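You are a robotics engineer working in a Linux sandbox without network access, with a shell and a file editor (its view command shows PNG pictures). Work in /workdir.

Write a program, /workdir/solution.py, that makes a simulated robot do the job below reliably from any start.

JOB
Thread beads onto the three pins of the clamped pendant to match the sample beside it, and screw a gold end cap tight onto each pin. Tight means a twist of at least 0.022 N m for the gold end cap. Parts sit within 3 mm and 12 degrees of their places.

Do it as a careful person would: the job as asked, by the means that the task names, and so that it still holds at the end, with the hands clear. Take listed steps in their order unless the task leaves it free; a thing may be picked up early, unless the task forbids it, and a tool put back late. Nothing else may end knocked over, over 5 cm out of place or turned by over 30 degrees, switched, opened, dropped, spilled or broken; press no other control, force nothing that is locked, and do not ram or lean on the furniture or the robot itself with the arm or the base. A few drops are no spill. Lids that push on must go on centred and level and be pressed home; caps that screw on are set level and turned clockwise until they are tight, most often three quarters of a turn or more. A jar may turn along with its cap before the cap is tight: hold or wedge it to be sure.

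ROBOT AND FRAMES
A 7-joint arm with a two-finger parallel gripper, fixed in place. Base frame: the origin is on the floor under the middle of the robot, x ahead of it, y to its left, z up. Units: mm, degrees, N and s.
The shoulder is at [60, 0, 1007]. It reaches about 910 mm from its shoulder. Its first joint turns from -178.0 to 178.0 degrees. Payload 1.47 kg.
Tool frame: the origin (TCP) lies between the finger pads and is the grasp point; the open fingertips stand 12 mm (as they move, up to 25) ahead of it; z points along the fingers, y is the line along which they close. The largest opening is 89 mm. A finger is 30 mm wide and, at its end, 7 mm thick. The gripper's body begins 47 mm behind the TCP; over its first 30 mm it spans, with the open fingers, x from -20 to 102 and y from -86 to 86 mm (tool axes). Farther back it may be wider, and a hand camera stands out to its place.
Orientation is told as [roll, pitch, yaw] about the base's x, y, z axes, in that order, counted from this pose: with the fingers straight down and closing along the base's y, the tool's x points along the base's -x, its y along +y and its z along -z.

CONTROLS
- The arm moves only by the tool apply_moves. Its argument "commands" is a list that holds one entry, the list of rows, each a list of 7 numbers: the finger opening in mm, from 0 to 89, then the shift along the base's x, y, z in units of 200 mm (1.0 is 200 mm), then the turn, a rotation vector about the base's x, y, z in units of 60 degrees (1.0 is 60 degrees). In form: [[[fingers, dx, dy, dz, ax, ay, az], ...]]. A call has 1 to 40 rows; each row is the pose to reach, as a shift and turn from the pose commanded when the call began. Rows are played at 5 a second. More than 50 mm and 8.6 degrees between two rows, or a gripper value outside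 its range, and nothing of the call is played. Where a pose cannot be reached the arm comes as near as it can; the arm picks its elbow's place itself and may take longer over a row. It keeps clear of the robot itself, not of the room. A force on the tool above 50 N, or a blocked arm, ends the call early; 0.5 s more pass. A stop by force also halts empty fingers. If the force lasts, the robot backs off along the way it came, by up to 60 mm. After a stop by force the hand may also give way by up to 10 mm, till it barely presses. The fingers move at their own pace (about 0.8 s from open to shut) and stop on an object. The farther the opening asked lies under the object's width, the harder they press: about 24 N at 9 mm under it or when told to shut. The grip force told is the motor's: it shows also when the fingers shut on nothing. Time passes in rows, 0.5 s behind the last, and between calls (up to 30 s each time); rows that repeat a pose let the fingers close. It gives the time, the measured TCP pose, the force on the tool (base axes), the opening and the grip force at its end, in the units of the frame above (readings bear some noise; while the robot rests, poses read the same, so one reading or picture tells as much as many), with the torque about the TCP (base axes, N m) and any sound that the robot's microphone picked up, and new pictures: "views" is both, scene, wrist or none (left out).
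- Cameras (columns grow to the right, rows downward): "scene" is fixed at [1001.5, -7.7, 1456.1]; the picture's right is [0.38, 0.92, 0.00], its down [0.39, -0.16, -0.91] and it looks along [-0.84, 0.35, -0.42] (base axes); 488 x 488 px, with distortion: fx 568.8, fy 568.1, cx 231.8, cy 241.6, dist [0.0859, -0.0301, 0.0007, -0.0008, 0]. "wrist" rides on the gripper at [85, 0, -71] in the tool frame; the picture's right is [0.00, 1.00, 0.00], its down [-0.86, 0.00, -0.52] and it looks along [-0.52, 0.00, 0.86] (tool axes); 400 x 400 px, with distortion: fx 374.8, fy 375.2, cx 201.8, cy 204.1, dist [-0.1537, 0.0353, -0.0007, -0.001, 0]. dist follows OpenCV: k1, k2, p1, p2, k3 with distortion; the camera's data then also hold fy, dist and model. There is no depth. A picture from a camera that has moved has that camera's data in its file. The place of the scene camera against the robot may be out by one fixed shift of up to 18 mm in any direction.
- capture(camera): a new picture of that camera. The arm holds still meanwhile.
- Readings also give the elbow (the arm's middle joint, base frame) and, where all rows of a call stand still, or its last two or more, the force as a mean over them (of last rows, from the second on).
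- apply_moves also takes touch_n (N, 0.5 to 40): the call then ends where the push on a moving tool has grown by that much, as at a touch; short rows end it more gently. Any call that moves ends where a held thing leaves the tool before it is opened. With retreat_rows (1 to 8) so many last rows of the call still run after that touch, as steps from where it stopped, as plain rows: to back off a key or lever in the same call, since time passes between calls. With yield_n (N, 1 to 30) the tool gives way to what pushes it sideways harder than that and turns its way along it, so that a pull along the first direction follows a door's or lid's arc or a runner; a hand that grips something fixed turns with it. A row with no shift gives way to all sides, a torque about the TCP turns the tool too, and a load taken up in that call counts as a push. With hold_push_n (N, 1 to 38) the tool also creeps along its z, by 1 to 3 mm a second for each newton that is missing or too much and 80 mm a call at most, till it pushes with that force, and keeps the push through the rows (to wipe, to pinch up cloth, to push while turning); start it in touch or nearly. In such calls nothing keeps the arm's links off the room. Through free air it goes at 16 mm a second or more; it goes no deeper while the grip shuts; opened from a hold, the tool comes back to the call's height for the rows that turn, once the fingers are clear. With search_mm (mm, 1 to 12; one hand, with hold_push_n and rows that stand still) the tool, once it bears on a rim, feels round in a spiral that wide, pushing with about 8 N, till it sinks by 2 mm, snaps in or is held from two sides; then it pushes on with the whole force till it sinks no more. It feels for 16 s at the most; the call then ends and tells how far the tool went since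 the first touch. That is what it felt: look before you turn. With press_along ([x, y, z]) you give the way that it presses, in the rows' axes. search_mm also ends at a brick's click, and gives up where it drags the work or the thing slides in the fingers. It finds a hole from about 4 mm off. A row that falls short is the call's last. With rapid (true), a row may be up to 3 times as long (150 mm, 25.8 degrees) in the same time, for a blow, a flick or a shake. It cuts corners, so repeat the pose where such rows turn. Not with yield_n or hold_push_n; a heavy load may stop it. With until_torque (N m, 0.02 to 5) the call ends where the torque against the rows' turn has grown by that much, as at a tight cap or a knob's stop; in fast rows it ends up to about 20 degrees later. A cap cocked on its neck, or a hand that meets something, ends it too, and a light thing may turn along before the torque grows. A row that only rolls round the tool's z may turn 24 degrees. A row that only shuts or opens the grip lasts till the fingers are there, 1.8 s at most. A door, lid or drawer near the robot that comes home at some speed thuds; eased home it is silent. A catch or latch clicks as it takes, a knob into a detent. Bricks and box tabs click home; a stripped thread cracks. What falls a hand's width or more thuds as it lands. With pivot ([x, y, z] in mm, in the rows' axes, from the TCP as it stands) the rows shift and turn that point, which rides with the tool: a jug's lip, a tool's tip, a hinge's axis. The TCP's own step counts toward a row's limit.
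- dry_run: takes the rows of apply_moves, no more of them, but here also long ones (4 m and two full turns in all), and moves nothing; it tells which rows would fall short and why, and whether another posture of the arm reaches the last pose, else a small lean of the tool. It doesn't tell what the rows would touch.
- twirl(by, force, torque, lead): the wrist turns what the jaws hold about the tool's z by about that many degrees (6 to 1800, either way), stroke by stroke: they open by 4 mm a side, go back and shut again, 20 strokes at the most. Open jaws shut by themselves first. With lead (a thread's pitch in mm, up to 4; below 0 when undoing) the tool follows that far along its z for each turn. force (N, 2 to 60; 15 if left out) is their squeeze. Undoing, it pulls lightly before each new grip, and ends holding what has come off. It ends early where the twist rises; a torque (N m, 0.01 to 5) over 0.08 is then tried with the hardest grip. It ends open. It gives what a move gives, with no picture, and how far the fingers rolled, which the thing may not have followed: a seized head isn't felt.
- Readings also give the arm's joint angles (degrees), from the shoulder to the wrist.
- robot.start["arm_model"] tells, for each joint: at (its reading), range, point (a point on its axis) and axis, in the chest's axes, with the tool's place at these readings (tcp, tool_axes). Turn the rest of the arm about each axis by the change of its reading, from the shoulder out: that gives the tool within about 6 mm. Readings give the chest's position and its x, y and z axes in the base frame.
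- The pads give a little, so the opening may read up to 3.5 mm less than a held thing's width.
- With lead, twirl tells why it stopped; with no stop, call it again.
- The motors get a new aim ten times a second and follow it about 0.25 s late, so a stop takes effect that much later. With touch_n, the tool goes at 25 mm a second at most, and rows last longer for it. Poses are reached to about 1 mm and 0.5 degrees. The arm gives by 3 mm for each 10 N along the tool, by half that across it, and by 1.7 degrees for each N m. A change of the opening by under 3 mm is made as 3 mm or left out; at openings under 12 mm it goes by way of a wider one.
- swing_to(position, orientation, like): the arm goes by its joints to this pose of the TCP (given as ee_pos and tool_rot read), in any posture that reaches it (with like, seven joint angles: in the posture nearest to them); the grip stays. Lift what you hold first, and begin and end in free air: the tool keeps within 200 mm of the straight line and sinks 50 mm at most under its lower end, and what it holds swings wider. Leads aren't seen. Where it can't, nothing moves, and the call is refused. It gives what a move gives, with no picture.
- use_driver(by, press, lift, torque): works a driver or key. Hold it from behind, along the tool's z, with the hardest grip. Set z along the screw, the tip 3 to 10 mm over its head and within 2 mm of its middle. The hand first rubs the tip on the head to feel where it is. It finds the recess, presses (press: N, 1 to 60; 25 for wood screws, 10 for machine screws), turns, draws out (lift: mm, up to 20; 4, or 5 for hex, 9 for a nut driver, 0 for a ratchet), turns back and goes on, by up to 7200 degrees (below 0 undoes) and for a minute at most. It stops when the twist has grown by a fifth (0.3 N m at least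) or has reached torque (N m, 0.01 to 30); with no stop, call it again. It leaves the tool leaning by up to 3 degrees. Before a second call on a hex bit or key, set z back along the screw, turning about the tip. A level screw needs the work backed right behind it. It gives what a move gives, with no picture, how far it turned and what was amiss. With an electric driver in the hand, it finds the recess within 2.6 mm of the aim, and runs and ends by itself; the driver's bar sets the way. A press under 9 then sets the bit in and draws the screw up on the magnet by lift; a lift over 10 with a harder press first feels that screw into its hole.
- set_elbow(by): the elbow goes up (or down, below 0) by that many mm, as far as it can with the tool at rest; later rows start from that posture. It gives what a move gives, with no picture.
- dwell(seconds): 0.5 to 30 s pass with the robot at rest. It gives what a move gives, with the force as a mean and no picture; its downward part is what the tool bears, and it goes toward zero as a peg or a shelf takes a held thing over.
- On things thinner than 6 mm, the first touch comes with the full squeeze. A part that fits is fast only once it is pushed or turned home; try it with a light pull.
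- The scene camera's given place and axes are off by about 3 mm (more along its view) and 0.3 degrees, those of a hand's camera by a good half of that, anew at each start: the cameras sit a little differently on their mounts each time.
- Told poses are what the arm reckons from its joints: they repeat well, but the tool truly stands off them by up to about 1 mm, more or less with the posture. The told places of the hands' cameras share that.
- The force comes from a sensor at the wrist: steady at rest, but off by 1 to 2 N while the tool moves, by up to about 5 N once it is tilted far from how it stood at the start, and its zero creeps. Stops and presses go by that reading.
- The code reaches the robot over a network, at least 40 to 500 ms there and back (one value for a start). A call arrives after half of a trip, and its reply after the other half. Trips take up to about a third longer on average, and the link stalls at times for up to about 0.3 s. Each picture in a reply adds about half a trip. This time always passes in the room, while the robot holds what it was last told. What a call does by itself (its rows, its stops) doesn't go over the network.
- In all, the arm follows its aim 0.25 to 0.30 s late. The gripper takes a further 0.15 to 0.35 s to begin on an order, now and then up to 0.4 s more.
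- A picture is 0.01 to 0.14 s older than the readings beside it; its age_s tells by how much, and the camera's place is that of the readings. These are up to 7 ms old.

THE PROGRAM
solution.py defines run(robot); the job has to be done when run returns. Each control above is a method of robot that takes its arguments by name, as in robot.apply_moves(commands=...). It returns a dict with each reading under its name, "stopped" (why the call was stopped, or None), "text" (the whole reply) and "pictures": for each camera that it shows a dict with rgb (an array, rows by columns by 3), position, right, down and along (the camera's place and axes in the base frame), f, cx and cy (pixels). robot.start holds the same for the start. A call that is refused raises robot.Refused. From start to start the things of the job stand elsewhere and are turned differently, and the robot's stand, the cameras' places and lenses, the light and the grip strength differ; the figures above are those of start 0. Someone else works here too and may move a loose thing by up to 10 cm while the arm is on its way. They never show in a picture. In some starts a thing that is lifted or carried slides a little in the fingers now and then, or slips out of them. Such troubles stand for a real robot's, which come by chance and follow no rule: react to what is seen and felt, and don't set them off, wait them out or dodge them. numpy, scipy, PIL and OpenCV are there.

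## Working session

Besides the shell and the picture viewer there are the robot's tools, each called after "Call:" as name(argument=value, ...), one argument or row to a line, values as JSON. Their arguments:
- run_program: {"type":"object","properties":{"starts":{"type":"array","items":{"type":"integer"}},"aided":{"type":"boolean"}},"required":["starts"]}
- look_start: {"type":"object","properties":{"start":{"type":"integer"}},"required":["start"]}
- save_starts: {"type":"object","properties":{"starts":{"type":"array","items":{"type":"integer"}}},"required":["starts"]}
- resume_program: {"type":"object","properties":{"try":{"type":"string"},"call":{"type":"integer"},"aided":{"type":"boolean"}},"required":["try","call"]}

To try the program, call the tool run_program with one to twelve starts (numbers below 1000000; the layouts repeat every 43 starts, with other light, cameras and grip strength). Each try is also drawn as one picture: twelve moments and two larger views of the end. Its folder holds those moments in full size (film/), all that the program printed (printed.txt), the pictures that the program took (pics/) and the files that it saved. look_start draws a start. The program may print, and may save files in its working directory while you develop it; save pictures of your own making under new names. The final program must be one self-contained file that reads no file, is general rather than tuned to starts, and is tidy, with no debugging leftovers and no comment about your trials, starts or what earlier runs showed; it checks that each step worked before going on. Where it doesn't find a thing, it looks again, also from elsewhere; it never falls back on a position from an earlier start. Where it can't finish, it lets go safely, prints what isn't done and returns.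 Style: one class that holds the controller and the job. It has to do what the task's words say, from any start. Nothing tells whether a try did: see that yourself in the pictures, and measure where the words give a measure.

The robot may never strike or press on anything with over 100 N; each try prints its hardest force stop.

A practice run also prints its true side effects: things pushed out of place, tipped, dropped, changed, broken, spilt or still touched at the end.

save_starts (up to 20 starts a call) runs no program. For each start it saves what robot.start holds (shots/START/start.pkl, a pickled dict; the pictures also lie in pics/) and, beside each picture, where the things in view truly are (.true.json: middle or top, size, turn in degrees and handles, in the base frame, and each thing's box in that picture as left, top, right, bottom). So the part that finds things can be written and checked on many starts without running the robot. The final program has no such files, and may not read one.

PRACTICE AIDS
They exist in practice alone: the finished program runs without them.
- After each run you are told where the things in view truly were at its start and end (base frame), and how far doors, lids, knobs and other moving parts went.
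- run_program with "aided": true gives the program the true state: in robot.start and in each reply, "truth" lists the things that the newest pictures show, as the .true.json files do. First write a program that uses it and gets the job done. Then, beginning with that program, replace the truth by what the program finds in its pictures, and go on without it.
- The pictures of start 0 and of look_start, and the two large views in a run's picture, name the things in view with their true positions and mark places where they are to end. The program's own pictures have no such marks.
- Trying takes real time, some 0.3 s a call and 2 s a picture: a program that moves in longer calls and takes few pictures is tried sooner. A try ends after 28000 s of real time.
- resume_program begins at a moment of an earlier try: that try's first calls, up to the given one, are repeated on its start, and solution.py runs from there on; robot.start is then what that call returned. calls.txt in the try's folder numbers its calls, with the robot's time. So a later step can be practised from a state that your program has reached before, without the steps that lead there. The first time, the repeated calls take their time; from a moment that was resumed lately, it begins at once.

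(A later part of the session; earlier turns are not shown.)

Call:
run_program(
  starts=[0,40,2,5],
  aided=true,
)

```text
start 0: the program crashed; ended at 603 s after 225 calls; force stops 0; side effects: pendant end2 is still touched; picture: runs/019_start0/film.png
truly, at the start (base frame, mm): pink barrel bead middle [320.0, 232.0, 952.0], turned -29.0 degrees; teal cube bead middle [95.0, 334.0, 946.0], turned 38.0 degrees; white round bead middle [408.0, 348.0, 947.0], turned -165.0 degrees; silver ribbed bead middle [107.0, 467.0, 949.0], turned -78.0 degrees; purple hexagonal bead middle [412.0, 138.0, 949.0], turned 162.0 degrees; pink round bead middle [319.0, 397.0, 947.0], turned -4.0 degrees; blue barrel bead middle [288.0, 183.0, 952.0], turned -40.0 degrees; white cube bead middle [163.0, 501.0, 951.0], turned 158.0 degrees; pink barrel bead middle [327.0, 349.0, 947.0], turned -70.0 degrees; teal cube bead middle [176.0, 256.0, 946.0], turned 142.0 degrees; white round bead middle [61.0, 484.0, 947.0], turned 3.0 degrees; gold end cap middle [157.0, 419.0, 952.0], turned -45.0 degrees; gold end cap middle [480.0, 269.0, 947.0], turned 170.0 degrees; gold end cap middle [353.0, 195.0, 952.0], turned -49.0 degrees; sample pendant stand middle [426.0, 42.0, 1014.0], turned -51.0 degrees; pink cube bead middle [348.0, 124.0, 951.0], turned -29.0 degrees
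truly, at the end (base frame, mm): pink barrel bead middle [294.0, 289.0, 1017.0], turned -13.0 degrees; teal cube bead middle [245.0, 337.0, 1031.0], turned 88.0 degrees; white round bead middle [294.0, 288.0, 1045.0], turned 115.0 degrees; silver ribbed bead middle [271.0, 313.0, 1014.0], turned -75.0 degrees; purple hexagonal bead middle [271.0, 313.0, 1025.0], turned -120.0 degrees; pink round bead middle [270.0, 313.0, 1038.0], turned 85.0 degrees; blue barrel bead middle [269.0, 312.0, 1052.0], turned 123.0 degrees; white cube bead middle [270.0, 313.0, 1066.0], turned 179.0 degrees; pink barrel bead middle [246.0, 337.0, 1017.0], turned 22.0 degrees; teal cube bead middle [294.0, 288.0, 1031.0], turned 178.0 degrees; white round bead middle [245.0, 337.0, 1045.0], turned -110.0 degrees; gold end cap middle [157.0, 419.0, 952.0], turned -45.0 degrees; gold end cap middle [480.0, 269.0, 947.0], turned 170.0 degrees; gold end cap middle [294.0, 288.0, 1061.0], turned 74.0 degrees; purple round bead middle [357.0, 265.0, 952.0], turned -29.0 degrees; flocked bead board middle [353.0, 195.0, 942.0], turned -49.0 degrees
truly, parts that move: bench scale tare button slides from 0 (shut) to 2 (open) mm: -0 at the start, -0 to -0 on the way, -0 at the end
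f.screw_cap(pin)
    ~~~~~~~~~~~~~~^^^^^
  File "solution.py", line 1270, in screw_cap
    self.turn(-2 * STROKE, 20, until_torque=CAP_TORQUE)
    ~~~~~~~~~^^^^^^^^^^^^^^^^^^^^^^^^^^^^^^^^^^^^^^^^^^
  File "solution.py", line 1223, in turn
    self.send([self.holding_pose(centre - sink * part * UP, local, start[3] + part * angle)
    ~~~~~~~~~^^^^^^^^^^^^^^^^^^^^^^^^^^^^^^^^^^^^^^^^^^^^^^^^^^^^^^^^^^^^^^^^^^^^^^^^^^^^^^
               for part in chunk], **options)
               ^^^^^^^^^^^^^^^^^^^^^^^^^^^^^^
  File "solution.py", line 312, in send
    return self.note(self.robot.apply_moves(commands=[rows], **options))
                     ~~~~~~~~~~~~~~~~~~~~~~^^^^^^^^^^^^^^^^^^^^^^^^^^^^
  File "solution.py", line 1333, in call
    d = getattr(s.r, name)(**kw); s.n += 1
           ~~~~~~~~~~~~^^
Refused: row 1 steps farther than a row can; nothing moved

During handling of the above exception, another exception occurred:

Traceback (most recent call last):
  File "solution.py", line 1355, in run
    try: j.run()
         ~~~~~^^
  File "solution.py", line 1306, in run
    self.set_down()
    ~~~~~~~~~~~~~^^
  File "solution.py", line 1114, in set_down
    self.travel(self.shifted(18 * UP, pose))
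    ~~~~~~~~~~~^^^^^^^^^^^^^^^^^^^^^^^^^^^^^
  File "solution.py", line 424, in travel
    if self.move(*self.way_to(self.unwound(goal), max(self.opening, self.width)), **options):
       ~~~~~~~~~^^^^^^^^^^^^^^^^^^^^^^^^^^^^^^^^^^^^^^^^^^^^^^^^^^^^^^^^^^^^^^^^^^^^^^^^^^^^
  File "solution.py", line 335, in move
    self.send(part, **options)
    ~~~~~~~~~^^^^^^^^^^^^^^^^^
  File "solution.py", line 312, in send
    return self.note(self.robot.apply_moves(commands=[rows], **options))
                     ~~~~~~~~~~~~~~~~~~~~~~^^^^^^^^^^^^^^^^^^^^^^^^^^^^
  File "solution.py", line 1333, in call
    d = getattr(s.r, name)(**kw); s.n += 1
Refused: row 1 steps farther than a row can; nothing moved

start 40: the program crashed; ended at 547 s after 214 calls; force stops 0; side effects: pendant end2 is still touched; picture: runs/019_start40/film.png
truly, at the start (base frame, mm): pink barrel bead middle [489.0, 148.0, 947.0], turned 66.0 degrees; teal cube bead middle [341.0, 248.0, 951.0], turned -69.0 degrees; white round bead middle [485.0, -97.0, 952.0], turned 131.0 degrees; silver ribbed bead middle [371.0, 395.0, 944.0], turned 57.0 degrees; purple hexagonal bead middle [419.0, -193.0, 946.0], turned 160.0 degrees; pink round bead middle [442.0, 199.0, 952.0], turned -69.0 degrees; blue barrel bead middle [311.0, 8.0, 947.0], turned 7.0 degrees; white cube bead middle [478.0, 236.0, 947.0], turned 69.0 degrees; pink barrel bead middle [392.0, 198.0, 952.0], turned -69.0 degrees; teal cube bead middle [360.0, -53.0, 951.0], turned -66.0 degrees; white round bead middle [472.0, 378.0, 947.0], turned 105.0 degrees; gold end cap middle [391.0, 248.0, 952.0], turned -89.0 degrees; gold end cap middle [518.0, -105.0, 947.0], turned 170.0 degrees; gold end cap middle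 [407.0, -107.0, 951.0], turned 92.0 degrees; pink cube bead middle [363.0, -140.0, 951.0], turned -72.0 degrees; flocked bead board middle [414.0, -91.0, 942.0], turned -89.0 degrees
truly, at the end (base frame, mm): pink barrel bead middle [412.0, 47.0, 1017.0], turned -38.0 degrees; teal cube bead middle [413.0, 114.0, 1031.0], turned -137.0 degrees; white round bead middle [413.0, 47.0, 1045.0], turned 58.0 degrees; silver ribbed bead middle [413.0, 79.0, 1014.0], turned 58.0 degrees; purple hexagonal bead middle [413.0, 81.0, 1025.0], turned -106.0 degrees; pink round bead middle [413.0, 79.0, 1038.0], turned -56.0 degrees; blue barrel bead middle [412.0, 81.0, 1052.0], turned -80.0 degrees; white cube bead middle [412.0, 81.0, 1066.0], turned 134.0 degrees; pink barrel bead middle [413.0, 114.0, 1017.0], turned -69.0 degrees; teal cube bead middle [412.0, 47.0, 1031.0], turned -136.0 degrees; white round bead middle [412.0, 114.0, 1045.0], turned -155.0 degrees; gold end cap middle [391.0, 248.0, 952.0], turned -89.0 degrees; gold end cap middle [528.0, -77.0, 947.0], turned 170.0 degrees; gold end cap middle [412.0, 46.0, 1061.0], turned 129.0 degrees; purple round bead middle [480.0, -61.0, 952.0], turned 167.0 degrees; flocked bead board middle [414.0, -91.0, 942.0], turned -89.0 degrees
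truly, parts that move: bench scale tare button slides from 0 (shut) to 2 (open) mm: -0 at the start, -0 to -0 on the way, -0 at the end
f.screw_cap(pin)
    ~~~~~~~~~~~~~~^^^^^
  File "solution.py", line 1270, in screw_cap
    self.turn(-2 * STROKE, 20, until_torque=CAP_TORQUE)
    ~~~~~~~~~^^^^^^^^^^^^^^^^^^^^^^^^^^^^^^^^^^^^^^^^^^
  File "solution.py", line 1223, in turn
    self.send([self.holding_pose(centre - sink * part * UP, local, start[3] + part * angle)
    ~~~~~~~~~^^^^^^^^^^^^^^^^^^^^^^^^^^^^^^^^^^^^^^^^^^^^^^^^^^^^^^^^^^^^^^^^^^^^^^^^^^^^^^
               for part in chunk], **options)
               ^^^^^^^^^^^^^^^^^^^^^^^^^^^^^^
  File "solution.py", line 312, in send
    return self.note(self.robot.apply_moves(commands=[rows], **options))
                     ~~~~~~~~~~~~~~~~~~~~~~^^^^^^^^^^^^^^^^^^^^^^^^^^^^
  File "solution.py", line 1333, in call
    d = getattr(s.r, name)(**kw); s.n += 1
           ~~~~~~~~~~~~^^
Refused: row 1 steps farther than a row can; nothing moved

During handling of the above exception, another exception occurred:

Traceback (most recent call last):
  File "solution.py", line 1355, in run
    try: j.run()
         ~~~~~^^
  File "solution.py", line 1306, in run
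    self.set_down()
    ~~~~~~~~~~~~~^^
  File "solution.py", line 1114, in set_down
    self.travel(self.shifted(18 * UP, pose))
    ~~~~~~~~~~~^^^^^^^^^^^^^^^^^^^^^^^^^^^^^
  File "solution.py", line 424, in travel
    if self.move(*self.way_to(self.unwound(goal), max(self.opening, self.width)), **options):
       ~~~~~~~~~^^^^^^^^^^^^^^^^^^^^^^^^^^^^^^^^^^^^^^^^^^^^^^^^^^^^^^^^^^^^^^^^^^^^^^^^^^^^
  File "solution.py", line 335, in move
    self.send(part, **options)
    ~~~~~~~~~^^^^^^^^^^^^^^^^^
  File "solution.py", line 312, in send
    return self.note(self.robot.apply_moves(commands=[rows], **options))
                     ~~~~~~~~~~~~~~~~~~~~~~^^^^^^^^^^^^^^^^^^^^^^^^^^^^
  File "solution.py", line 1333, in call
    d = getattr(s.r, name)(**kw); s.n += 1
Refused: row 1 steps farther than a row can; nothing moved

start 2: the program ran to its end; ended at 484 s after 179 calls; force stops 1, the hardest at 50 N; side effects: none; picture: runs/019_start2/film.png
truly, at the start (base frame, mm): pink barrel bead middle [333.0, 415.0, 947.0], turned -179.0 degrees; teal cube bead middle [89.0, 361.0, 951.0], turned 126.0 degrees; white round bead middle [369.0, 350.0, 947.0], turned -92.0 degrees; silver ribbed bead middle [-14.0, 509.0, 944.0], turned -78.0 degrees; purple hexagonal bead middle [476.0, 225.0, 946.0], turned -105.0 degrees; pink round bead middle [207.0, 391.0, 947.0], turned -134.0 degrees; blue barrel bead middle [296.0, 138.0, 947.0], turned 108.0 degrees; white cube bead middle [56.0, 516.0, 946.0], turned -34.0 degrees; pink barrel bead middle [232.0, 450.0, 947.0], turned 180.0 degrees; teal cube bead middle [208.0, 247.0, 946.0], turned -155.0 degrees; white round bead middle [10.0, 551.0, 947.0], turned -78.0 degrees; gold end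 cap middle [107.0, 420.0, 952.0], turned 63.0 degrees; gold end cap middle [504.0, 259.0, 947.0], turned -4.0 degrees; gold end cap middle [344.0, 218.0, 952.0], turned 28.0 degrees; teal barrel bead middle [130.0, 355.0, 952.0], turned -20.0 degrees; flocked bead board middle [124.0, 425.0, 942.0], turned -40.0 degrees
truly, at the end (base frame, mm): pink barrel bead middle [211.0, 371.0, 1017.0], turned -138.0 degrees; teal cube bead middle [211.0, 371.0, 1031.0], turned 97.0 degrees; white round bead middle [259.0, 324.0, 1045.0], turned -92.0 degrees; silver ribbed bead middle [235.0, 348.0, 1014.0], turned -70.0 degrees; purple hexagonal bead middle [236.0, 349.0, 1025.0], turned -2.0 degrees; pink round bead middle [207.0, 391.0, 947.0], turned -134.0 degrees; blue barrel bead middle [296.0, 138.0, 947.0], turned 108.0 degrees; white cube bead middle [56.0, 516.0, 946.0], turned -34.0 degrees; pink barrel bead middle [259.0, 325.0, 1017.0], turned 111.0 degrees; teal cube bead middle [260.0, 324.0, 1031.0], turned -2.0 degrees; white round bead middle [211.0, 371.0, 1045.0], turned -51.0 degrees; gold end cap middle [107.0, 420.0, 952.0], turned 63.0 degrees; gold end cap middle [504.0, 259.0, 947.0], turned -4.0 degrees; gold end cap middle [344.0, 218.0, 952.0], turned 28.0 degrees; flocked bead board middle [124.0, 425.0, 942.0], turned -40.0 degrees; teal barrel bead middle [130.0, 355.0, 952.0], turned -20.0 degrees
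truly, parts that move: bench scale tare button slides from 0 (shut) to 2 (open) mm: -0 at the start, -0 to -0 on the way, -0 at the end
['# Not finished: the pink round piece cannot be gripped.', '# Pin 1: 3 beads on, cap not tight.', '# Pin 2: 2 beads on, cap not tight.', '# Pin 3: 3 beads on, cap not tight.'] 483.7

start 5: the program crashed; ended at 283 s after 92 calls; force stops 0; side effects: bead is still touched; picture: runs/019_start5/film.png
truly, at the start (base frame, mm): pink barrel bead middle [258.0, 368.0, 947.0], turned -78.0 degrees; teal cube bead middle [57.0, 477.0, 951.0], turned -32.0 degrees; white round bead middle [398.0, 403.0, 947.0], turned 96.0 degrees; silver ribbed bead middle [9.0, 581.0, 944.0], turned -29.0 degrees; purple hexagonal bead middle [382.0, 280.0, 951.0], turned -27.0 degrees; pink round bead middle [210.0, 575.0, 947.0], turned 3.0 degrees; blue barrel bead middle [311.0, 281.0, 952.0], turned -27.0 degrees; white cube bead middle [110.0, 550.0, 951.0], turned 27.0 degrees; pink barrel bead middle [143.0, 501.0, 952.0], turned -145.0 degrees; teal cube bead middle [210.0, 340.0, 946.0], turned -148.0 degrees; white round bead middle [34.0, 619.0, 947.0], turned -87.0 degrees; gold end cap middle [68.0, 521.0, 952.0], turned -73.0 degrees; gold end cap middle [522.0, 282.0, 947.0], turned 89.0 degrees; gold end cap middle [357.0, 338.0, 952.0], turned 63.0 degrees; pink cube bead middle [346.0, 245.0, 951.0], turned -27.0 degrees; flocked bead board middle [348.0, 316.0, 942.0], turned -47.0 degrees
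truly, at the end (base frame, mm): pink barrel bead middle [258.0, 395.0, 1017.0], turned -65.0 degrees; teal cube bead middle [57.0, 477.0, 951.0], turned -32.0 degrees; white round bead middle [258.0, 395.0, 1045.0], turned 7.0 degrees; silver ribbed bead middle [9.0, 581.0, 944.0], turned -29.0 degrees; purple hexagonal bead middle [382.0, 280.0, 951.0], turned -27.0 degrees; pink round bead middle [210.0, 575.0, 947.0], turned 3.0 degrees; blue barrel bead middle [311.0, 281.0, 952.0], turned -27.0 degrees; white cube bead middle [110.0, 550.0, 951.0], turned 27.0 degrees; pink barrel bead middle [141.0, 499.0, 1166.0], turned -147.0 degrees; teal cube bead middle [258.0, 394.0, 1031.0], turned -4.0 degrees; white round bead middle [34.0, 619.0, 947.0], turned -87.0 degrees; gold end cap middle [68.0, 521.0, 952.0], turned -73.0 degrees; gold end cap middle [522.0, 282.0, 947.0], turned 89.0 degrees; gold end cap middle [357.0, 338.0, 952.0], turned 63.0 degrees; flocked bead board middle [110.0, 490.0, 942.0], turned -38.0 degrees; teal barrel bead middle [119.0, 420.0, 952.0], turned -18.0 degrees
truly, parts that move: bench scale tare button slides from 0 (shut) to 2 (open) mm: -0 at the start, -0 to -0 on the way, -0 at the end
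^^^^^^^^^^^
  File "solution.py", line 1199, in thread_bead
    self.bring(colour, shape, pin, heading)
    ~~~~~~~~~~^^^^^^^^^^^^^^^^^^^^^^^^^^^^^
  File "solution.py", line 1165, in bring
    view = self.look(self.shifted(12 * UP - 48 * self.unit(self.outward), over))
  File "solution.py", line 469, in look
    self.travel(pose, opening, rest=2, views="wrist")
    ~~~~~~~~~~~^^^^^^^^^^^^^^^^^^^^^^^^^^^^^^^^^^^^^^
  File "solution.py", line 423, in travel
    self.swing_home(self.azimuth(goal))
    ~~~~~~~~~~~~~~~^^^^^^^^^^^^^^^^^^^^
  File "solution.py", line 352, in swing_home
    self.note(self.robot.swing_to(
              ~~~~~~~~~~~~~~~~~~~^
        position=pose[:3].tolist(), like=[float(azimuth), -20.0, 0.0, 90.0, 0.0, 80.0, 0.0],
        ^^^^^^^^^^^^^^^^^^^^^^^^^^^^^^^^^^^^^^^^^^^^^^^^^^^^^^^^^^^^^^^^^^^^^^^^^^^^^^^^^^^^
        orientation=[0.0, CAMERA_TILT, float(self.wrap(azimuth - 180))]))
        ^^^^^^^^^^^^^^^^^^^^^^^^^^^^^^^^^^^^^^^^^^^^^^^^^^^^^^^^^^^^^^^^
  File "solution.py", line 1333, in call
    d = getattr(s.r, name)(**kw); s.n += 1
           ~~~~~~~~~~~~^^
Refused: it found no way there; nothing moved

During handling of the above exception, another exception occurred:

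Traceback (most recent call last):
  File "solution.py", line 1355, in run
    try: j.run()
         ~~~~~^^
  File "solution.py", line 1306, in run
    self.set_down()
    ~~~~~~~~~~~~~^^
  File "solution.py", line 1114, in set_down
    self.travel(self.shifted(18 * UP, pose))
    ~~~~~~~~~~~^^^^^^^^^^^^^^^^^^^^^^^^^^^^^
  File "solution.py", line 422, in travel
    self.move(self.raised(self.pose, self.bench + TALLEST + 70))
    ~~~~~~~~~^^^^^^^^^^^^^^^^^^^^^^^^^^^^^^^^^^^^^^^^^^^^^^^^^^^
  File "solution.py", line 335, in move
    self.send(part, **options)
    ~~~~~~~~~^^^^^^^^^^^^^^^^^
  File "solution.py", line 310, in send
    rows = self.rows_for(poses)
  File "solution.py", line 304, in rows_for
    turns = Rotation.from_matrix(self.axes(poses)) * self.aim[1].inv()
                                                     ~~~~~~~~^^^
TypeError: 'NoneType' object is not subscriptable
```

```bash
cd /workdir; for s in 0 40; do echo == $s; tail -32 runs/019_start$s/calls.log | cut -c1-330; done
```

```text
== 0
# grip [350.64 195.57 971.02  15.     0.  ] [ 0.   0.  19.3] True 0 13 0.16
207 apply 8  t=563.0 p=[350.4, 195.6, 992.7] r=[0.0, 0.1, -165.1] F=[-0.1, 0.5, 1.1] T=[-0.07, -0.04, -0.01] w=21.2/0.1 j=[24, -25, 9, 136, 4, 68, 15] e=1295  mean force: [0.12, 0.63, 0.74] 
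#T gold end cap [353.0, 195.0, 952.0] local [ 2.3  1.2 40.7] yaw -49.0 tilt 0
# view 93 ['pick_up', 'bring']
# hover [ 0.1  -0.12] 0.76
208 apply 9 {'touch_n': 4} t=565.6 p=[351.0, 195.7, 971.1] r=[0.0, 0.1, -165.1] F=[-0.1, 0.5, 1.1] T=[-0.07, -0.04, -0.01] w=21.2/0.0 j=[24, -24, 9, 139, 4, 64, 15] e=1296  
209 apply 2  t=567.7 p=[351.0, 195.7, 971.2] r=[0.0, 0.1, -165.1] F=[-0.2, 0.5, 1.2] T=[-0.07, -0.05, -0.01] w=12.1/24.2 j=[24, -24, 9, 139, 4, 64, 15] e=1296  mean force: [-0.17, 0.47, 1.14] 
# gripped [-0.41  0.   19.48] 12.1
210 apply 16  t=571.5 p=[274.2, 245.3, 1089.0] r=[0.2, 0.1, -66.4] F=[-0.2, 0.4, 1.0] T=[-0.06, -0.05, -0.02] w=12.1/24.0 j=[48, -30, 0, 124, 0, 85, -65] e=1288  
211 apply 5  t=573.2 p=[257.5, 255.4, 1101.1] r=[-0.1, -0.1, -45.1] F=[-0.1, 0.5, 0.8] T=[-0.06, -0.03, -0.01] w=12.1/23.5 j=[54, -30, -1, 122, 0, 87, -82] e=1288  mean force: [-0.31, 0.47, 0.9] 
#T gold end cap [257.0, 257.0, 1082.0] local [ 1.5  0.8 19.1] yaw 71.0 tilt 0
# view 94 ['bring', 'screw_cap']
# in hand cap 2.8 1.37 0.98 0.0
212 apply 4  t=574.7 p=[293.0, 288.2, 1090.3] r=[-0.1, -0.1, -45.2] F=[-0.1, 0.5, 0.9] T=[-0.07, -0.03, -0.01] w=12.1/23.7 j=[53, -21, -2, 117, -1, 83, -83] e=1300  
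213 apply 11 {'touch_n': 4} t=577.1 p=[293.2, 288.5, 1084.1] r=[-0.1, -0.1, -45.2] F=[-0.2, 0.4, 1.8] T=[-0.07, -0.06, -0.01] w=12.1/24.2 j=[53, -21, -2, 118, -1, 82, -83] e=1300 stopped in row 8: the force on the tool changed by as much as was asked; the commanded pos  
# cap down to -1.0
214 apply 3 {'hold_push_n': 4, 'search_mm': 3} t=584.0 p=[294.6, 287.2, 1080.2] r=[0.5, 0.0, -45.1] F=[0.2, 1.0, 2.0] T=[-0.07, -0.03, 0.0] w=12.1/24.2 j=[53, -21, -2, 120, -1, 81, -84] e=1299 stopped in row 3: it sank and bears again, or is held from two sides; the commanded pose i mean force: [0.39, 0.2, 4.78]  the tool went s
# searched -4.9 [ 1.42 -0.71]
215 apply 14 {'until_torque': 0.05} t=587.5 p=[293.1, 287.5, 1080.1] r=[0.3, 0.2, -154.8] F=[2.9, 2.9, 0.8] T=[0.03, -0.1, -0.02] w=12.1/23.9 j=[34, -22, 14, 119, 5, 82, 21] e=1298  
216 apply 14 {'until_torque': 0.05} t=591.0 p=[293.7, 289.1, 1079.9] r=[-0.5, -0.3, 95.6] F=[3.0, -0.5, 2.7] T=[-0.08, -0.09, -0.01] w=12.1/23.6 j=[15, -25, 28, 119, 12, 82, 124] e=1292  
217 apply 4 {'touch_n': 3} t=592.0 p=[293.7, 289.2, 1079.9] r=[-0.4, -0.1, 95.5] F=[2.3, -0.4, 1.1] T=[-0.08, -0.11, 0.0] w=12.1/23.5 j=[15, -25, 29, 119, 12, 83, 124] e=1293 stopped in row 2: the force on the tool changed by as much as was asked; the commanded pos  
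# caught True 0.0
218 apply 1  t=593.3 p=[291.3, 290.1, 1080.0] r=[0.0, -0.4, 96.0] F=[-0.3, 0.3, 0.9] T=[-0.05, -0.08, -0.01] w=18.0/0.0 j=[15, -25, 28, 119, 12, 83, 124] e=1293  mean force: [1.12, 0.0, 0.93] 
219 apply 2  t=594.4 p=[292.4, 289.8, 1079.3] r=[0.3, 0.1, 96.0] F=[-0.2, 0.4, 1.1] T=[-0.06, -0.06, -0.01] w=18.0/0.0 j=[15, -24, 29, 119, 12, 83, 124] e=1293  
220 apply 6  t=596.2 p=[292.1, 289.5, 1079.4] r=[0.1, 0.1, -129.0] F=[-0.4, 0.7, 1.1] T=[-0.1, -0.07, -0.02] w=18.0/0.1 j=[38, -21, 11, 119, 4, 82, -4] e=1299  
221 apply 6  t=598.1 p=[292.1, 289.3, 1079.2] r=[0.1, 0.1, 6.3] F=[-0.4, 0.4, 1.2] T=[-0.07, -0.09, -0.02] w=18.0/0.0 j=[60, -21, -7, 119, -2, 82, -133] e=1299  
222 apply 1  t=600.1 p=[292.5, 287.9, 1079.6] r=[-0.1, 0.1, 6.0] F=[0.2, -2.5, 1.5] T=[-0.13, -0.06, -0.01] w=12.4/15.4 j=[59, -21, -7, 119, -2, 82, -132] e=1299  mean force: [-0.09, -1.86, 1.35] 
223 apply 7 {'until_torque': 0.045} t=602.7 p=[294.9, 289.4, 1079.3] r=[0.4, 0.2, -129.2] F=[5.4, 0.8, 0.8] T=[-0.09, -0.2, 0.0] w=12.4/15.7 j=[36, -21, 12, 119, 4, 82, -4] e=1299  
# Not finished: row 1 steps farther than a row can; nothing moved.
# Pin 1: 3 beads on, cap not tight.
# Pin 2: 5 beads on, cap not tight.
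# Pin 3: 3 beads on, cap not tight.
== 40
# view 86 ['close_views', 'inspect']
# inspect gold [ 508.24 -208.34  948.5 ] cap standing [ 509.55 -207.48  946.97    0.      0.      0.  ] 0.4 0.83 | cap lying 0.54
# grip [ 509.55 -207.48  966.27  -90.      0.  ] [ 0.   0.  19.3] True 0 12 0.14
197 apply 9  t=513.2 p=[510.1, -207.8, 988.3] r=[0.1, 0.1, 90.0] F=[-0.5, -0.1, -0.5] T=[0.02, -0.08, 0.01] w=20.7/0.2 j=[-30, 4, 5, 108, -1, 68, 66] e=1295  mean force: [-0.5, -0.18, -0.73] 
#T gold end cap [511.0, -208.0, 947.0] local [ 0.1 -1.  41.3] yaw -53.0 tilt 0
# view 87 ['pick_up', 'bring']
# hover [-0.15 -0.06] 0.79
198 apply 10 {'touch_n': 4} t=515.9 p=[510.1, -207.3, 966.1] r=[0.1, 0.1, 90.0] F=[-0.4, -0.4, 0.3] T=[0.06, -0.06, 0.02] w=20.7/0.0 j=[-29, 5, 5, 111, -1, 64, 66] e=1294  
199 apply 2  t=517.5 p=[510.1, -207.3, 966.1] r=[0.1, 0.1, 90.0] F=[-0.4, -0.4, 0.2] T=[0.05, -0.06, 0.02] w=12.4/24.1 j=[-29, 5, 5, 111, -1, 64, 66] e=1294  mean force: [-0.38, -0.42, 0.19] 
# gripped [ 0.15  0.   19.13] 12.4
200 apply 17  t=521.5 p=[434.0, -74.8, 1128.7] r=[0.0, 0.0, -176.5] F=[-0.4, -0.3, -1.1] T=[0.04, -0.06, 0.01] w=12.4/23.4 j=[-22, -18, 8, 108, 3, 89, -17] e=1302  
201 apply 15  t=525.1 p=[364.1, 46.5, 1102.1] r=[-0.2, 0.1, -90.3] F=[0.0, 0.0, -0.4] T=[-0.01, 0.01, 0.0] w=12.4/23.6 j=[0, -33, 6, 124, 4, 88, -85] e=1282  mean force: [0.23, 0.04, -0.78] 
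#T gold end cap [364.0, 49.0, 1083.0] local [ 2.5 -0.  19.1] yaw 127.0 tilt 0
# view 88 ['bring', 'screw_cap']
# in hand cap 2.6 1.3 0.31 0.0
202 apply 4  t=526.5 p=[411.4, 43.3, 1090.6] r=[-0.2, 0.1, -90.3] F=[-0.2, -0.3, -0.7] T=[0.05, -0.03, 0.0] w=12.4/24.1 j=[-1, -24, 6, 120, 3, 84, -85] e=1296  
203 apply 11 {'touch_n': 4} t=529.2 p=[412.0, 43.5, 1080.3] r=[-0.2, 0.0, -90.3] F=[-0.2, -0.5, -0.3] T=[0.0, -0.06, 0.01] w=12.4/23.5 j=[-1, -24, 6, 122, 2, 82, -85] e=1296 stopped in row 10: the force on the tool changed by as much as was asked; the commanded po  
# cap down to -5.5
204 apply 14 {'until_torque': 0.05} t=532.5 p=[410.2, 45.5, 1080.1] r=[0.2, 0.3, 160.5] F=[2.5, -4.7, -0.6] T=[0.0, -0.05, 0.02] w=12.4/23.8 j=[-21, -27, 22, 122, 10, 83, 17] e=1290  
205 apply 14 {'until_torque': 0.05} t=536.0 p=[412.9, 46.1, 1080.1] r=[0.0, 0.2, 51.8] F=[-1.3, -5.7, 1.8] T=[-0.02, 0.05, 0.01] w=12.4/23.7 j=[-44, -33, 38, 120, 20, 86, 116] e=1276  
206 apply 4 {'touch_n': 3} t=537.2 p=[412.9, 46.2, 1080.1] r=[0.0, 0.2, 51.6] F=[1.0, -3.3, -0.5] T=[0.04, -0.04, 0.02] w=12.4/24.4 j=[-45, -33, 38, 120, 20, 86, 116] e=1276 stopped in row 3: the force on the tool changed by as much as was asked; the commanded pos  
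# caught True 0.0
207 apply 1  t=538.4 p=[413.4, 48.5, 1080.0] r=[0.5, 0.0, 52.1] F=[-0.1, 0.0, -0.8] T=[-0.02, -0.02, 0.0] w=18.4/0.0 j=[-44, -32, 38, 120, 20, 87, 116] e=1277  mean force: [0.03, -1.96, -0.45] 
208 apply 2  t=539.4 p=[411.6, 46.5, 1081.1] r=[-0.2, -0.2, 52.1] F=[0.1, 0.2, -1.0] T=[-0.03, 0.01, 0.0] w=18.4/0.1 j=[-44, -33, 38, 121, 20, 86, 116] e=1275  
209 apply 6  t=541.2 p=[411.9, 46.4, 1080.6] r=[-0.3, 0.1, -172.3] F=[0.0, -0.3, -1.1] T=[0.04, -0.02, 0.01] w=18.4/0.1 j=[-14, -25, 17, 122, 7, 83, -8] e=1293  
210 apply 6  t=543.0 p=[410.9, 46.6, 1080.8] r=[0.0, -0.1, -37.3] F=[-0.5, -0.3, -0.6] T=[0.06, -0.06, 0.0] w=18.4/0.0 j=[10, -24, -2, 122, -1, 82, -134] e=1296  
211 apply 1  t=544.2 p=[410.5, 45.9, 1080.8] r=[-0.1, -0.1, -37.3] F=[-1.8, -2.3, 0.1] T=[0.0, 0.0, 0.0] w=12.4/16.5 j=[10, -24, -2, 122, -1, 82, -134] e=1296  mean force: [-1.12, -1.29, -0.28] 
212 apply 7 {'until_torque': 0.045} t=546.2 p=[413.2, 45.1, 1080.6] r=[0.1, 0.4, -173.1] F=[4.8, -3.6, -0.3] T=[0.02, -0.03, 0.01] w=12.4/16.3 j=[-15, -26, 17, 122, 7, 82, -7] e=1293  
# Not finished: row 1 steps farther than a row can; nothing moved.
# Pin 1: 3 beads on, cap not tight.
# Pin 2: 5 beads on, cap not tight.
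# Pin 3: 3 beads on, cap not tight.
```

```bash
cd /workdir; for s in 2; do echo == $s; grep '^# ' runs/019_start$s/calls.log | grep -v '^# view\|tints\|tips' | cut -c1-200; done; grep -n -B3 -A2 'force' runs/019_start2/calls.log | cut -c1-400 | head -40;  tail -12 runs/019_start5/calls.log | cut -c1-330
```

```text
== 2
# clamp namespace(match=np.float32(0.62876755), turn=np.float64(140.0), place=array([237.27, 354.03, 947.9 ])) 947.9 [-0.01  0.01]
# pins [ 260.5   324.34 1017.4   236.61  348.26 1017.4   212.55  372.28 1017.4 ] [-1.72  0.37  0.   -0.01 -0.04  0.22] 0.048065947566101386
# felt True [ 236.61  348.26 1080.65] 1079.8999999999999
# pins [ 260.51  324.32 1009.4   236.56  348.27 1009.4   212.51  372.31 1009.4 ] [-1.69  0.28  0.75 -0.01 -0.04  0.18] 0.055862209689138353
# sample namespace(match=np.float32(0.79112077), turn=np.float64(136.0), place=array([401.56,  90.27, 939.9 ]))
# placed [399.98  90.98 939.9 ] 141.2889277246314 [34.03 33.94]
# inspect pink [342.03 163.48 948.9 ] cube standing [342.62 164.86 951.18   0.     0.    18.76] 4.8 1.09 | cube lying 0.75
# inspect pink [209.72 392.14 948.9 ] round lying [208.78 392.   947.34 134.54  90.     0.  ] -0.9 0.76 | cube lying 0.65
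# inspect pink [233.85 451.59 948.9 ] barrel standing [233.76 450.74 947.61   0.     0.     0.  ] 0.2 0.94 | round standing 0.64
# grip [240.1  457.08 967.15  45.    -7.  ] [-6.52 -0.   20.49] False -7 131 0.23
# hover [ 0.45 -0.63] 0.94
# gripped [-6.44  0.   20.48] 13.7
# set down [106.58 578.37 947.56] 1.1538315538009556
# inspect pink [107.3  577.05 948.9 ] barrel standing [107.69 577.49 947.65   0.     0.     0.  ] 0.3 0.92 | barrel leaning 0.73
# grip [103.45 573.24 966.55  45.     0.  ] [ 6.  -0.  18.9] True 0 19 0.09
# hover [ 0.17 -0.11] 0.89
# gripped [ 5.4   0.   19.58] 13.3
# in hand barrel 0.6 0.56 0.06 0.0
# down to 0.3 48.5 13.3
# searched -47.9 [-0.45 -1.27]
# down to -47.9 0.3 13.0
# inspect teal [209.59 246.79 948.9 ] cube standing [209.3  247.26 945.86   0.     0.    70.63] -0.5 1.12 | cube leaning 0.75
# grip [206.03 237.97 968.42  70.63  20.  ] [ 1.54 -0.   24.57] False 20 172 0.16
# hover [0.66 0.68] 0.69
# gripped [ 1.15  0.   24.6 ] 13.3
# set down [481.52 173.21 945.68] 0.4411950882044948
# inspect teal [481.94 173.31 948.9 ] cube standing [483.62 173.97 946.26   0.     0.    54.45] -0.1 0.91 | cube leaning 0.68
# grip [487.11 178.85 966.16  54.45   0.  ] [-6.  -0.  19.9] True 0 25 0.15
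# hover [ 0.22 -0.26] 1.05
# gripped [-6.46  0.   19.96] 13.3
# in hand cube -0.0 1.03 0.39 0.0
# down to 0.2 33.2 13.3
# searched -32.8 [ 0.07 -1.31]
# down to -32.8 0.2 13.0
# inspect pale [370.81 349.55 948.9 ] round standing [370.86 349.89 946.29   0.     0.     0.  ] -0.4 0.97 | hexagonal leaning 0.66
# grip [370.86 349.89 965.94 -45.     0.  ] [ 0.    0.   19.65] True 0 21 0.25
# hover [-0.06 -0.26] 0.69
# gripped [ 0.4  -0.   19.91] 15.1
# in hand round -1.4 0.33 0.3 0.0
# down to 0.4 20.3 15.1
# searched -19.6 [-1.44 -0.39]
# down to -19.6 0.3 15.1
# inspect pink [335.2  414.64 948.9 ] barrel standing [335.94 414.79 947.71   0.     0.     0.  ] 0.3 0.95 | barrel leaning 0.74
# grip [330.75 411.79 966.61  30.     0.  ] [ 6.   0.  18.9] True 0 16 0.05
# hover [-0.34 -0.3 ] 0.93
# gripped [ 5.68  0.   19.3 ] 13.0
# in hand barrel -3.3 0.89 0.03 0.0
# set down [106.96 578.62 947.59] 2.5738571980664346
# inspect pink [112.2 577.5 948.9] barrel standing [112.18 577.08 946.85   0.     0.     0.  ] -0.5 0.96 | cube standing 0.64
# grip [108.28 574.83 965.75 210.     0.  ] [-4.5  0.  18.9] True 0 18 0.08
# hover [0.05 0.34] 0.87
# gripped [-3.89 -0.   19.06] 13.7
# in hand barrel 0.4 1.38 -0.08 0.0
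# down to -5.8 43.4 13.7
# searched -49.3 [-0.3  -0.81]
# down to -49.3 -0.1 13.7
# inspect teal [132.89 353.74 948.9 ] barrel standing [131.3  355.06 952.42   0.     0.     0.  ] 5.0 1.08 | round standing 0.74
# inspect teal [ 91.38 360.2  948.9 ] cube standing [ 91.   361.72 951.27   0.     0.    79.99] 4.9 0.95 | cube leaning 0.72
# grip [ 91.   361.72 971.17 169.99   0.  ] [ 0.   0.  19.9] True 0 40 0.5
# hover [ 0.3  -0.15] 1.19
# gripped [ 0.13 -0.   19.83] 13.3
# in hand cube 0.2 1.56 0.38 0.0
# down to -0.9 33.1 13.3
# searched -34.0 [-0.2  -1.09]
# down to -34.0 0.0 13.3
# inspect pale [ 57.4  517.84 948.9 ] cube standing [ 58.21 516.15 945.89   0.     0.     9.26] -0.5 0.83 | round standing 0.55
# inspect pale [-11.63 511.33 948.9 ] ribbed standing [-12.25 509.52 944.7    0.     0.     0.  ] 0.3 0.67 | ribbed leaning 0.53
# inspect pale [ 12.25 552.91 948.9 ] round standing [ 11.52 550.86 945.94   0.     0.     0.  ] -0.7 0.9 | hexagonal standing 0.66
# grip [ 11.52 550.86 965.59 135.     0.  ] [ 0.    0.   19.65] True 0 4 0.05
# hover [-0.09  0.17] 0.94
# gripped [-0.04 -0.   19.96] 14.8
# in hand round 0.7 0.78 0.7 0.0
# down to -1.8 19.1 14.8
# searched -22.1 [-1.02 -0.49]
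# down to -22.2 -1.3 14.0
# inspect pale [-11.95 512.34 948.9 ] ribbed standing [-12.21 509.44 944.57   0.     0.     0.  ] 0.2 0.7 | ribbed leaning 0.52
# grip [-12.21 509.44 966.47 135.     0.  ] [ 0.   0.  21.9] True 0 1 0.01
# hover [-0.5   0.89] 0.6
# gripped [-0.29 -0.   22.53] 14.0
# in hand ribbed 0.2 1.26 0.03 0.0
# down to -0.5 69.7 13.7
# searched -63.2 [-0.74 -0.69]
# down to -70.0 0.2 13.7
# inspect purple [341.37 305.97 948.9 ] round standing [342.89 305.47 951.28   0.     0.     0.  ] 4.6 0.85 | barrel standing 0.74
# inspect purple [476.44 226.   948.9 ] hexagonal standing [478.04 224.94 945.56   0.     0.    14.39] -0.3 0.91 | round standing 0.67
# grip [478.04 224.94 965.96  44.39   0.  ] [ 0.   0.  20.4] True 0 37 0.46
# hover [ 0.16 -0.38] 0.84
# gripped [-0.22 -0.   21.34] 15.5
# in hand hexagonal -2.4 1.07 -0.12 0.0
# down to -8.1 53.0 15.5
# searched -47.9 [-0.58 -0.1 ]
# down to -60.4 0.7 15.5
# inspect pink [208.56 392.79 948.9 ] round lying [208.9  391.71 947.18 138.02  90.     0.  ] -1.0 0.76 | cube lying 0.61
# grip [199.35 400.31 967.94 138.02 -20.  ] [-4.97 -0.   23.9 ] False 70 599 0.88
# travel short [ 198.4   399.9  1039.3   137.59  -20.1 ] [199.35 400.31 989.94 138.02 -20.  ] stopped in row 11: the force on the tool passed its limit at 50 N (the readings are from after the stop); 
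# hover [ 0.17 -0.25] 0.87
# inspect pink [208.17 392.14 948.9 ] round lying [208.8  391.7  947.27 136.97  90.     0.  ] -0.9 0.81 | hexagonal lying 0.65
# grip [200.5  399.44 968.03 136.97 -20.  ] [-3.56 -0.   23.39] False 70 664 1.0
# Not finished: the pink round piece cannot be gripped.
# Pin 1: 3 beads on, cap not tight.
# Pin 2: 2 beads on, cap not tight.
# Pin 3: 3 beads on, cap not tight.
1-1 swing  {'position': [284.23643620670725, 348.0895340670772, 1242.2628852827954], 'like': [57.26140944602117, -20.0, 0.0, 90.0, 0.0, 80.0, 0.0], 'orientation': [0.0, 31.0, -122.73859055397884]} t=2.3 p=[284.2, 347.4, 1242.3] r=[0.1, 30.9, -122.8] F=[-0.7, -0.1, 0.2] T=[0.0, -0.09, -0.05] w=88.9/0.0 j=[37, -32, 13, 112, 11, 69, -9] e=1283  
2:2 apply 6  t=4.1 p=[390.4, 292.1, 1252.2] r=[-0.1, 31.2, -122.7] F=[-0.4, 0.0, 0.0] T=[-0.01, -0.05, -0.03] w=88.9/0.0 j=[35, -24, 1, 105, 12, 70, -23] e=1296  mean force: [-0.26, -0.05, 0.08] 
3-# view 0 ['look_down', 'find_clamp']
4:3 apply 6  t=5.9 p=[289.5, 357.1, 1252.3] r=[-0.1, 31.2, -122.7] F=[-0.5, 0.4, 0.2] T=[-0.08, -0.06, -0.05] w=88.9/0.0 j=[37, -29, 13, 108, 11, 69, -8] e=1287  mean force: [-0.67, 0.41, 0.09] 
5-# view 1 ['look_down', 'find_clamp']
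6:4 apply 6  t=7.8 p=[189.1, 421.9, 1252.0] r=[-0.1, 31.2, -122.7] F=[0.2, 0.0, 0.1] T=[-0.01, 0.03, 0.01] w=88.9/0.0 j=[37, -29, 27, 105, 9, 70, 7] e=1286  mean force: [-0.61, 0.33, -0.1] 
7-# view 2 ['look_down', 'find_clamp']
8-# clamp namespace(match=np.float32(0.62876755), turn=np.float64(140.0), place=array([237.27, 354.03, 947.9 ])) 947.9 [-0.01  0.01]
9-5 apply 15  t=13.2 p=[201.6, 306.7, 1141.0] r=[-0.1, 1.9, 146.5] F=[0.5, 0.2, 0.4] T=[-0.03, 0.08, 0.0] w=88.9/0.1 j=[14, -34, 35, 112, 17, 96, 80] e=1275  
10:6 apply 3  t=14.3 p=[202.3, 298.4, 1132.4] r=[-0.1, -0.2, 140.2] F=[0.0, 0.5, 0.2] T=[-0.07, 0.01, 0.01] w=88.9/0.1 j=[13, -35, 34, 114, 19, 96, 83] e=1271  mean force: [0.11, 0.2, 0.21] 
11-# view 3 ['measure_pins', 'work']
12:7 apply 6  t=16.2 p=[285.8, 399.2, 1132.5] r=[0.0, -0.1, 140.0] F=[0.6, -0.2, 0.0] T=[0.03, 0.08, 0.0] w=88.9/0.0 j=[5, -4, 52, 92, 3, 90, 98] e=1302  mean force: [0.87, 0.49, 0.28] 
13-# view 4 ['measure_pins', 'work']
14:8 apply 16  t=20.0 p=[242.7, 360.6, 1132.0] r=[-0.1, 0.2, -130.1] F=[0.3, 0.5, -0.4] T=[-0.08, 0.05, -0.01] w=88.9/0.1 j=[18, -17, 37, 103, 10, 90, 4] e=1299  mean force: [0.09, 0.2, -0.24] 
15-# view 5 ['measure_pins', 'work']
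16:9 apply 16  t=23.9 p=[272.5, 409.8, 1132.4] r=[-0.2, 0.1, -40.1] F=[0.0, 0.0, 0.1] T=[-0.01, 0.0, 0.0] w=88.9/0.1 j=[27, -2, 35, 92, 1, 90, -78] e=1301  mean force: [-0.04, 0.01, 0.1] 
17-# view 6 ['measure_pins', 'work']
18:10 apply 6  t=25.7 p=[188.6, 309.6, 1132.1] r=[0.1, 0.0, -40.0] F=[0.0, 0.1, 0.3] T=[-0.02, 0.01, -0.01] w=88.9/0.1 j=[29, -30, 26, 114, 13, 93, -87] e=1283  mean force: [-0.41, -0.54, 0.07] 
19-# view 7 ['measure_pins', 'work']
20-# pins [ 260.5   324.34 1017.4   236.61  348.26 1017.4   212.55  372.28 1017.4 ] [-1.72  0.37  0.   -0.01 -0.04  0.22] 0.048065947566101386
--
22-# tips [1080.65 1080.9  1080.15 1112.15 1079.65]
23-# tips [1059.4  1059.4  1061.15 1058.4  1059.4 ]
24-11 apply 3  t=28.2 p=[228.6, 340.6, 1112.0] r=[-0.1, 0.0, -44.7] F=[0.1, 0.3, 0.6] T=[-0.04, 0.02, -0.01] w=16.6/0.0 j=[26, -22, 29, 111, 10, 88, -82] e=1296  
25:12 apply 12 {'touch_n': 3.0} t=30.6 p=[228.6, 340.2, 1104.3] r=[0.0, 0.0, -44.7] F=[-0.3, -0.1, 0.5] T=[-0.02, -0.01, -0.01] w=16.6/0.0 j=[26, -22, 29, 113, 11, 87, -82] e=1296 stopped in row 9: the force on the tool changed by as much as was asked; the commanded pos  
26-13 apply 1  t=31.4 p=[228.4, 340.0, 1124.2] r=[0.0, 0.1, -44.7] F=[0.2, 0.3, -0.2] T=[-0.04, 0.03, -0.01] w=16.6/0.0 j=[26, -22, 29, 109, 10, 90, -82] e=1296  
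27-# felt True [ 236.61  348.26 1080.65] 1079.8999999999999
--
29-# tips [1057.65 1057.4  1056.15 1058.15 1057.9 ]
30-# tips [1079.9  1079.65 1079.4  1104.15 1078.9 ]
31-# tips [1058.65 1058.65 1058.65 1057.9  1058.4 ]
32:14 apply 17  t=35.5 p=[444.4, 88.8, 1235.0] r=[0.0, 31.0, -135.0] F=[-0.6, -0.1, -0.4] T=[0.04, -0.09, -0.01] w=88.6/0.1 j=[0, -30, 1, 111, 22, 77, -45] e=1287  mean force: [-0.23, -0.25, -0.02] 
33-# view 8 ['look_down', 'survey']
34:15 apply 7  t=37.6 p=[350.6, 182.5, 1235.6] r=[0.0, 31.0, -134.9] F=[-0.4, -0.3, -0.1] T=[0.04, -0.06, 0.0] w=88.6/0.1 j=[1, -45, 12, 119, 25, 79, -33] e=1252  mean force: [-0.82, 0.15, -0.16] 
35-# view 9 ['look_down', 'survey']
36:16 apply 6  t=39.5 p=[257.2, 276.4, 1235.4] r=[0.1, 31.0, -134.9] F=[-0.7, 0.1, -0.2] T=[0.01, -0.11, -0.04] w=88.6/0.1 j=[3, -54, 24, 119, 30, 82, -19] e=1220  mean force: [-1.11, 0.45, -0.14] 
37-# view 10 ['look_down', 'survey']
38:17 apply 6  t=41.7 p=[163.8, 369.3, 1235.4] r=[0.1, 31.0, -134.9] F=[-0.6, 0.2, 0.1] T=[-0.02, -0.1, -0.05] w=88.6/0.0 j=[20, -47, 34, 112, 22, 77, 7] e=1237  mean force: [-0.92, 0.52, -0.03] 
39-# view 11 ['look_down', 'survey']
40:18 apply 6  t=44.0 p=[70.4, 462.2, 1235.1] r=[0.1, 31.0, -134.9] F=[-0.7, -0.4, -0.2] T=[0.06, -0.11, -0.03] w=88.6/0.1 j=[41, -23, 44, 98, -4, 75, 41] e=1291  mean force: [-0.82, 0.26, -0.12] 
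88 apply 16  t=276.6 p=[140.4, 500.1, 993.4] r=[0.3, 0.1, -45.0] F=[0.2, -0.1, 0.2] T=[0.01, 0.04, 0.01] w=22.8/0.2 j=[12, 54, 100, 101, -53, 91, -18] e=1187  mean force: [0.2, 0.03, -0.22] 
#T pink barrel bead [143.0, 501.0, 952.0] local [-1.3  2.3 41.4] yaw -145.0 tilt 0
# view 42 ['pick_up', 'bring']
# hover [0.12 0.87] 0.84
89 apply 9 {'touch_n': 4} t=279.4 p=[140.5, 500.3, 970.9] r=[0.3, 0.1, -45.0] F=[0.1, -0.4, 0.0] T=[0.06, 0.02, 0.01] w=22.8/0.1 j=[12, 55, 98, 104, -54, 88, -17] e=1182  
90 apply 2  t=281.0 p=[140.5, 500.3, 971.0] r=[0.3, 0.1, -45.0] F=[0.3, -0.3, 0.1] T=[0.04, 0.04, 0.01] w=13.3/21.9 j=[12, 55, 98, 104, -54, 88, -17] e=1182  mean force: [0.13, -0.32, 0.24] 
# gripped [-0.01  0.   18.46] 13.3
91 apply 5  t=283.0 p=[140.1, 500.3, 1184.9] r=[-0.2, 0.1, -45.1] F=[0.2, 0.5, 0.2] T=[-0.07, 0.03, 0.0] w=13.3/22.0 j=[31, 40, 98, 62, -45, 116, -28] e=1234  
# Not finished: it found no way there; nothing moved.
# Pin 1: 3 beads on, cap not tight.
# Pin 2: 0 beads on, cap not tight.
# Pin 3: 0 beads on, cap not tight.
```

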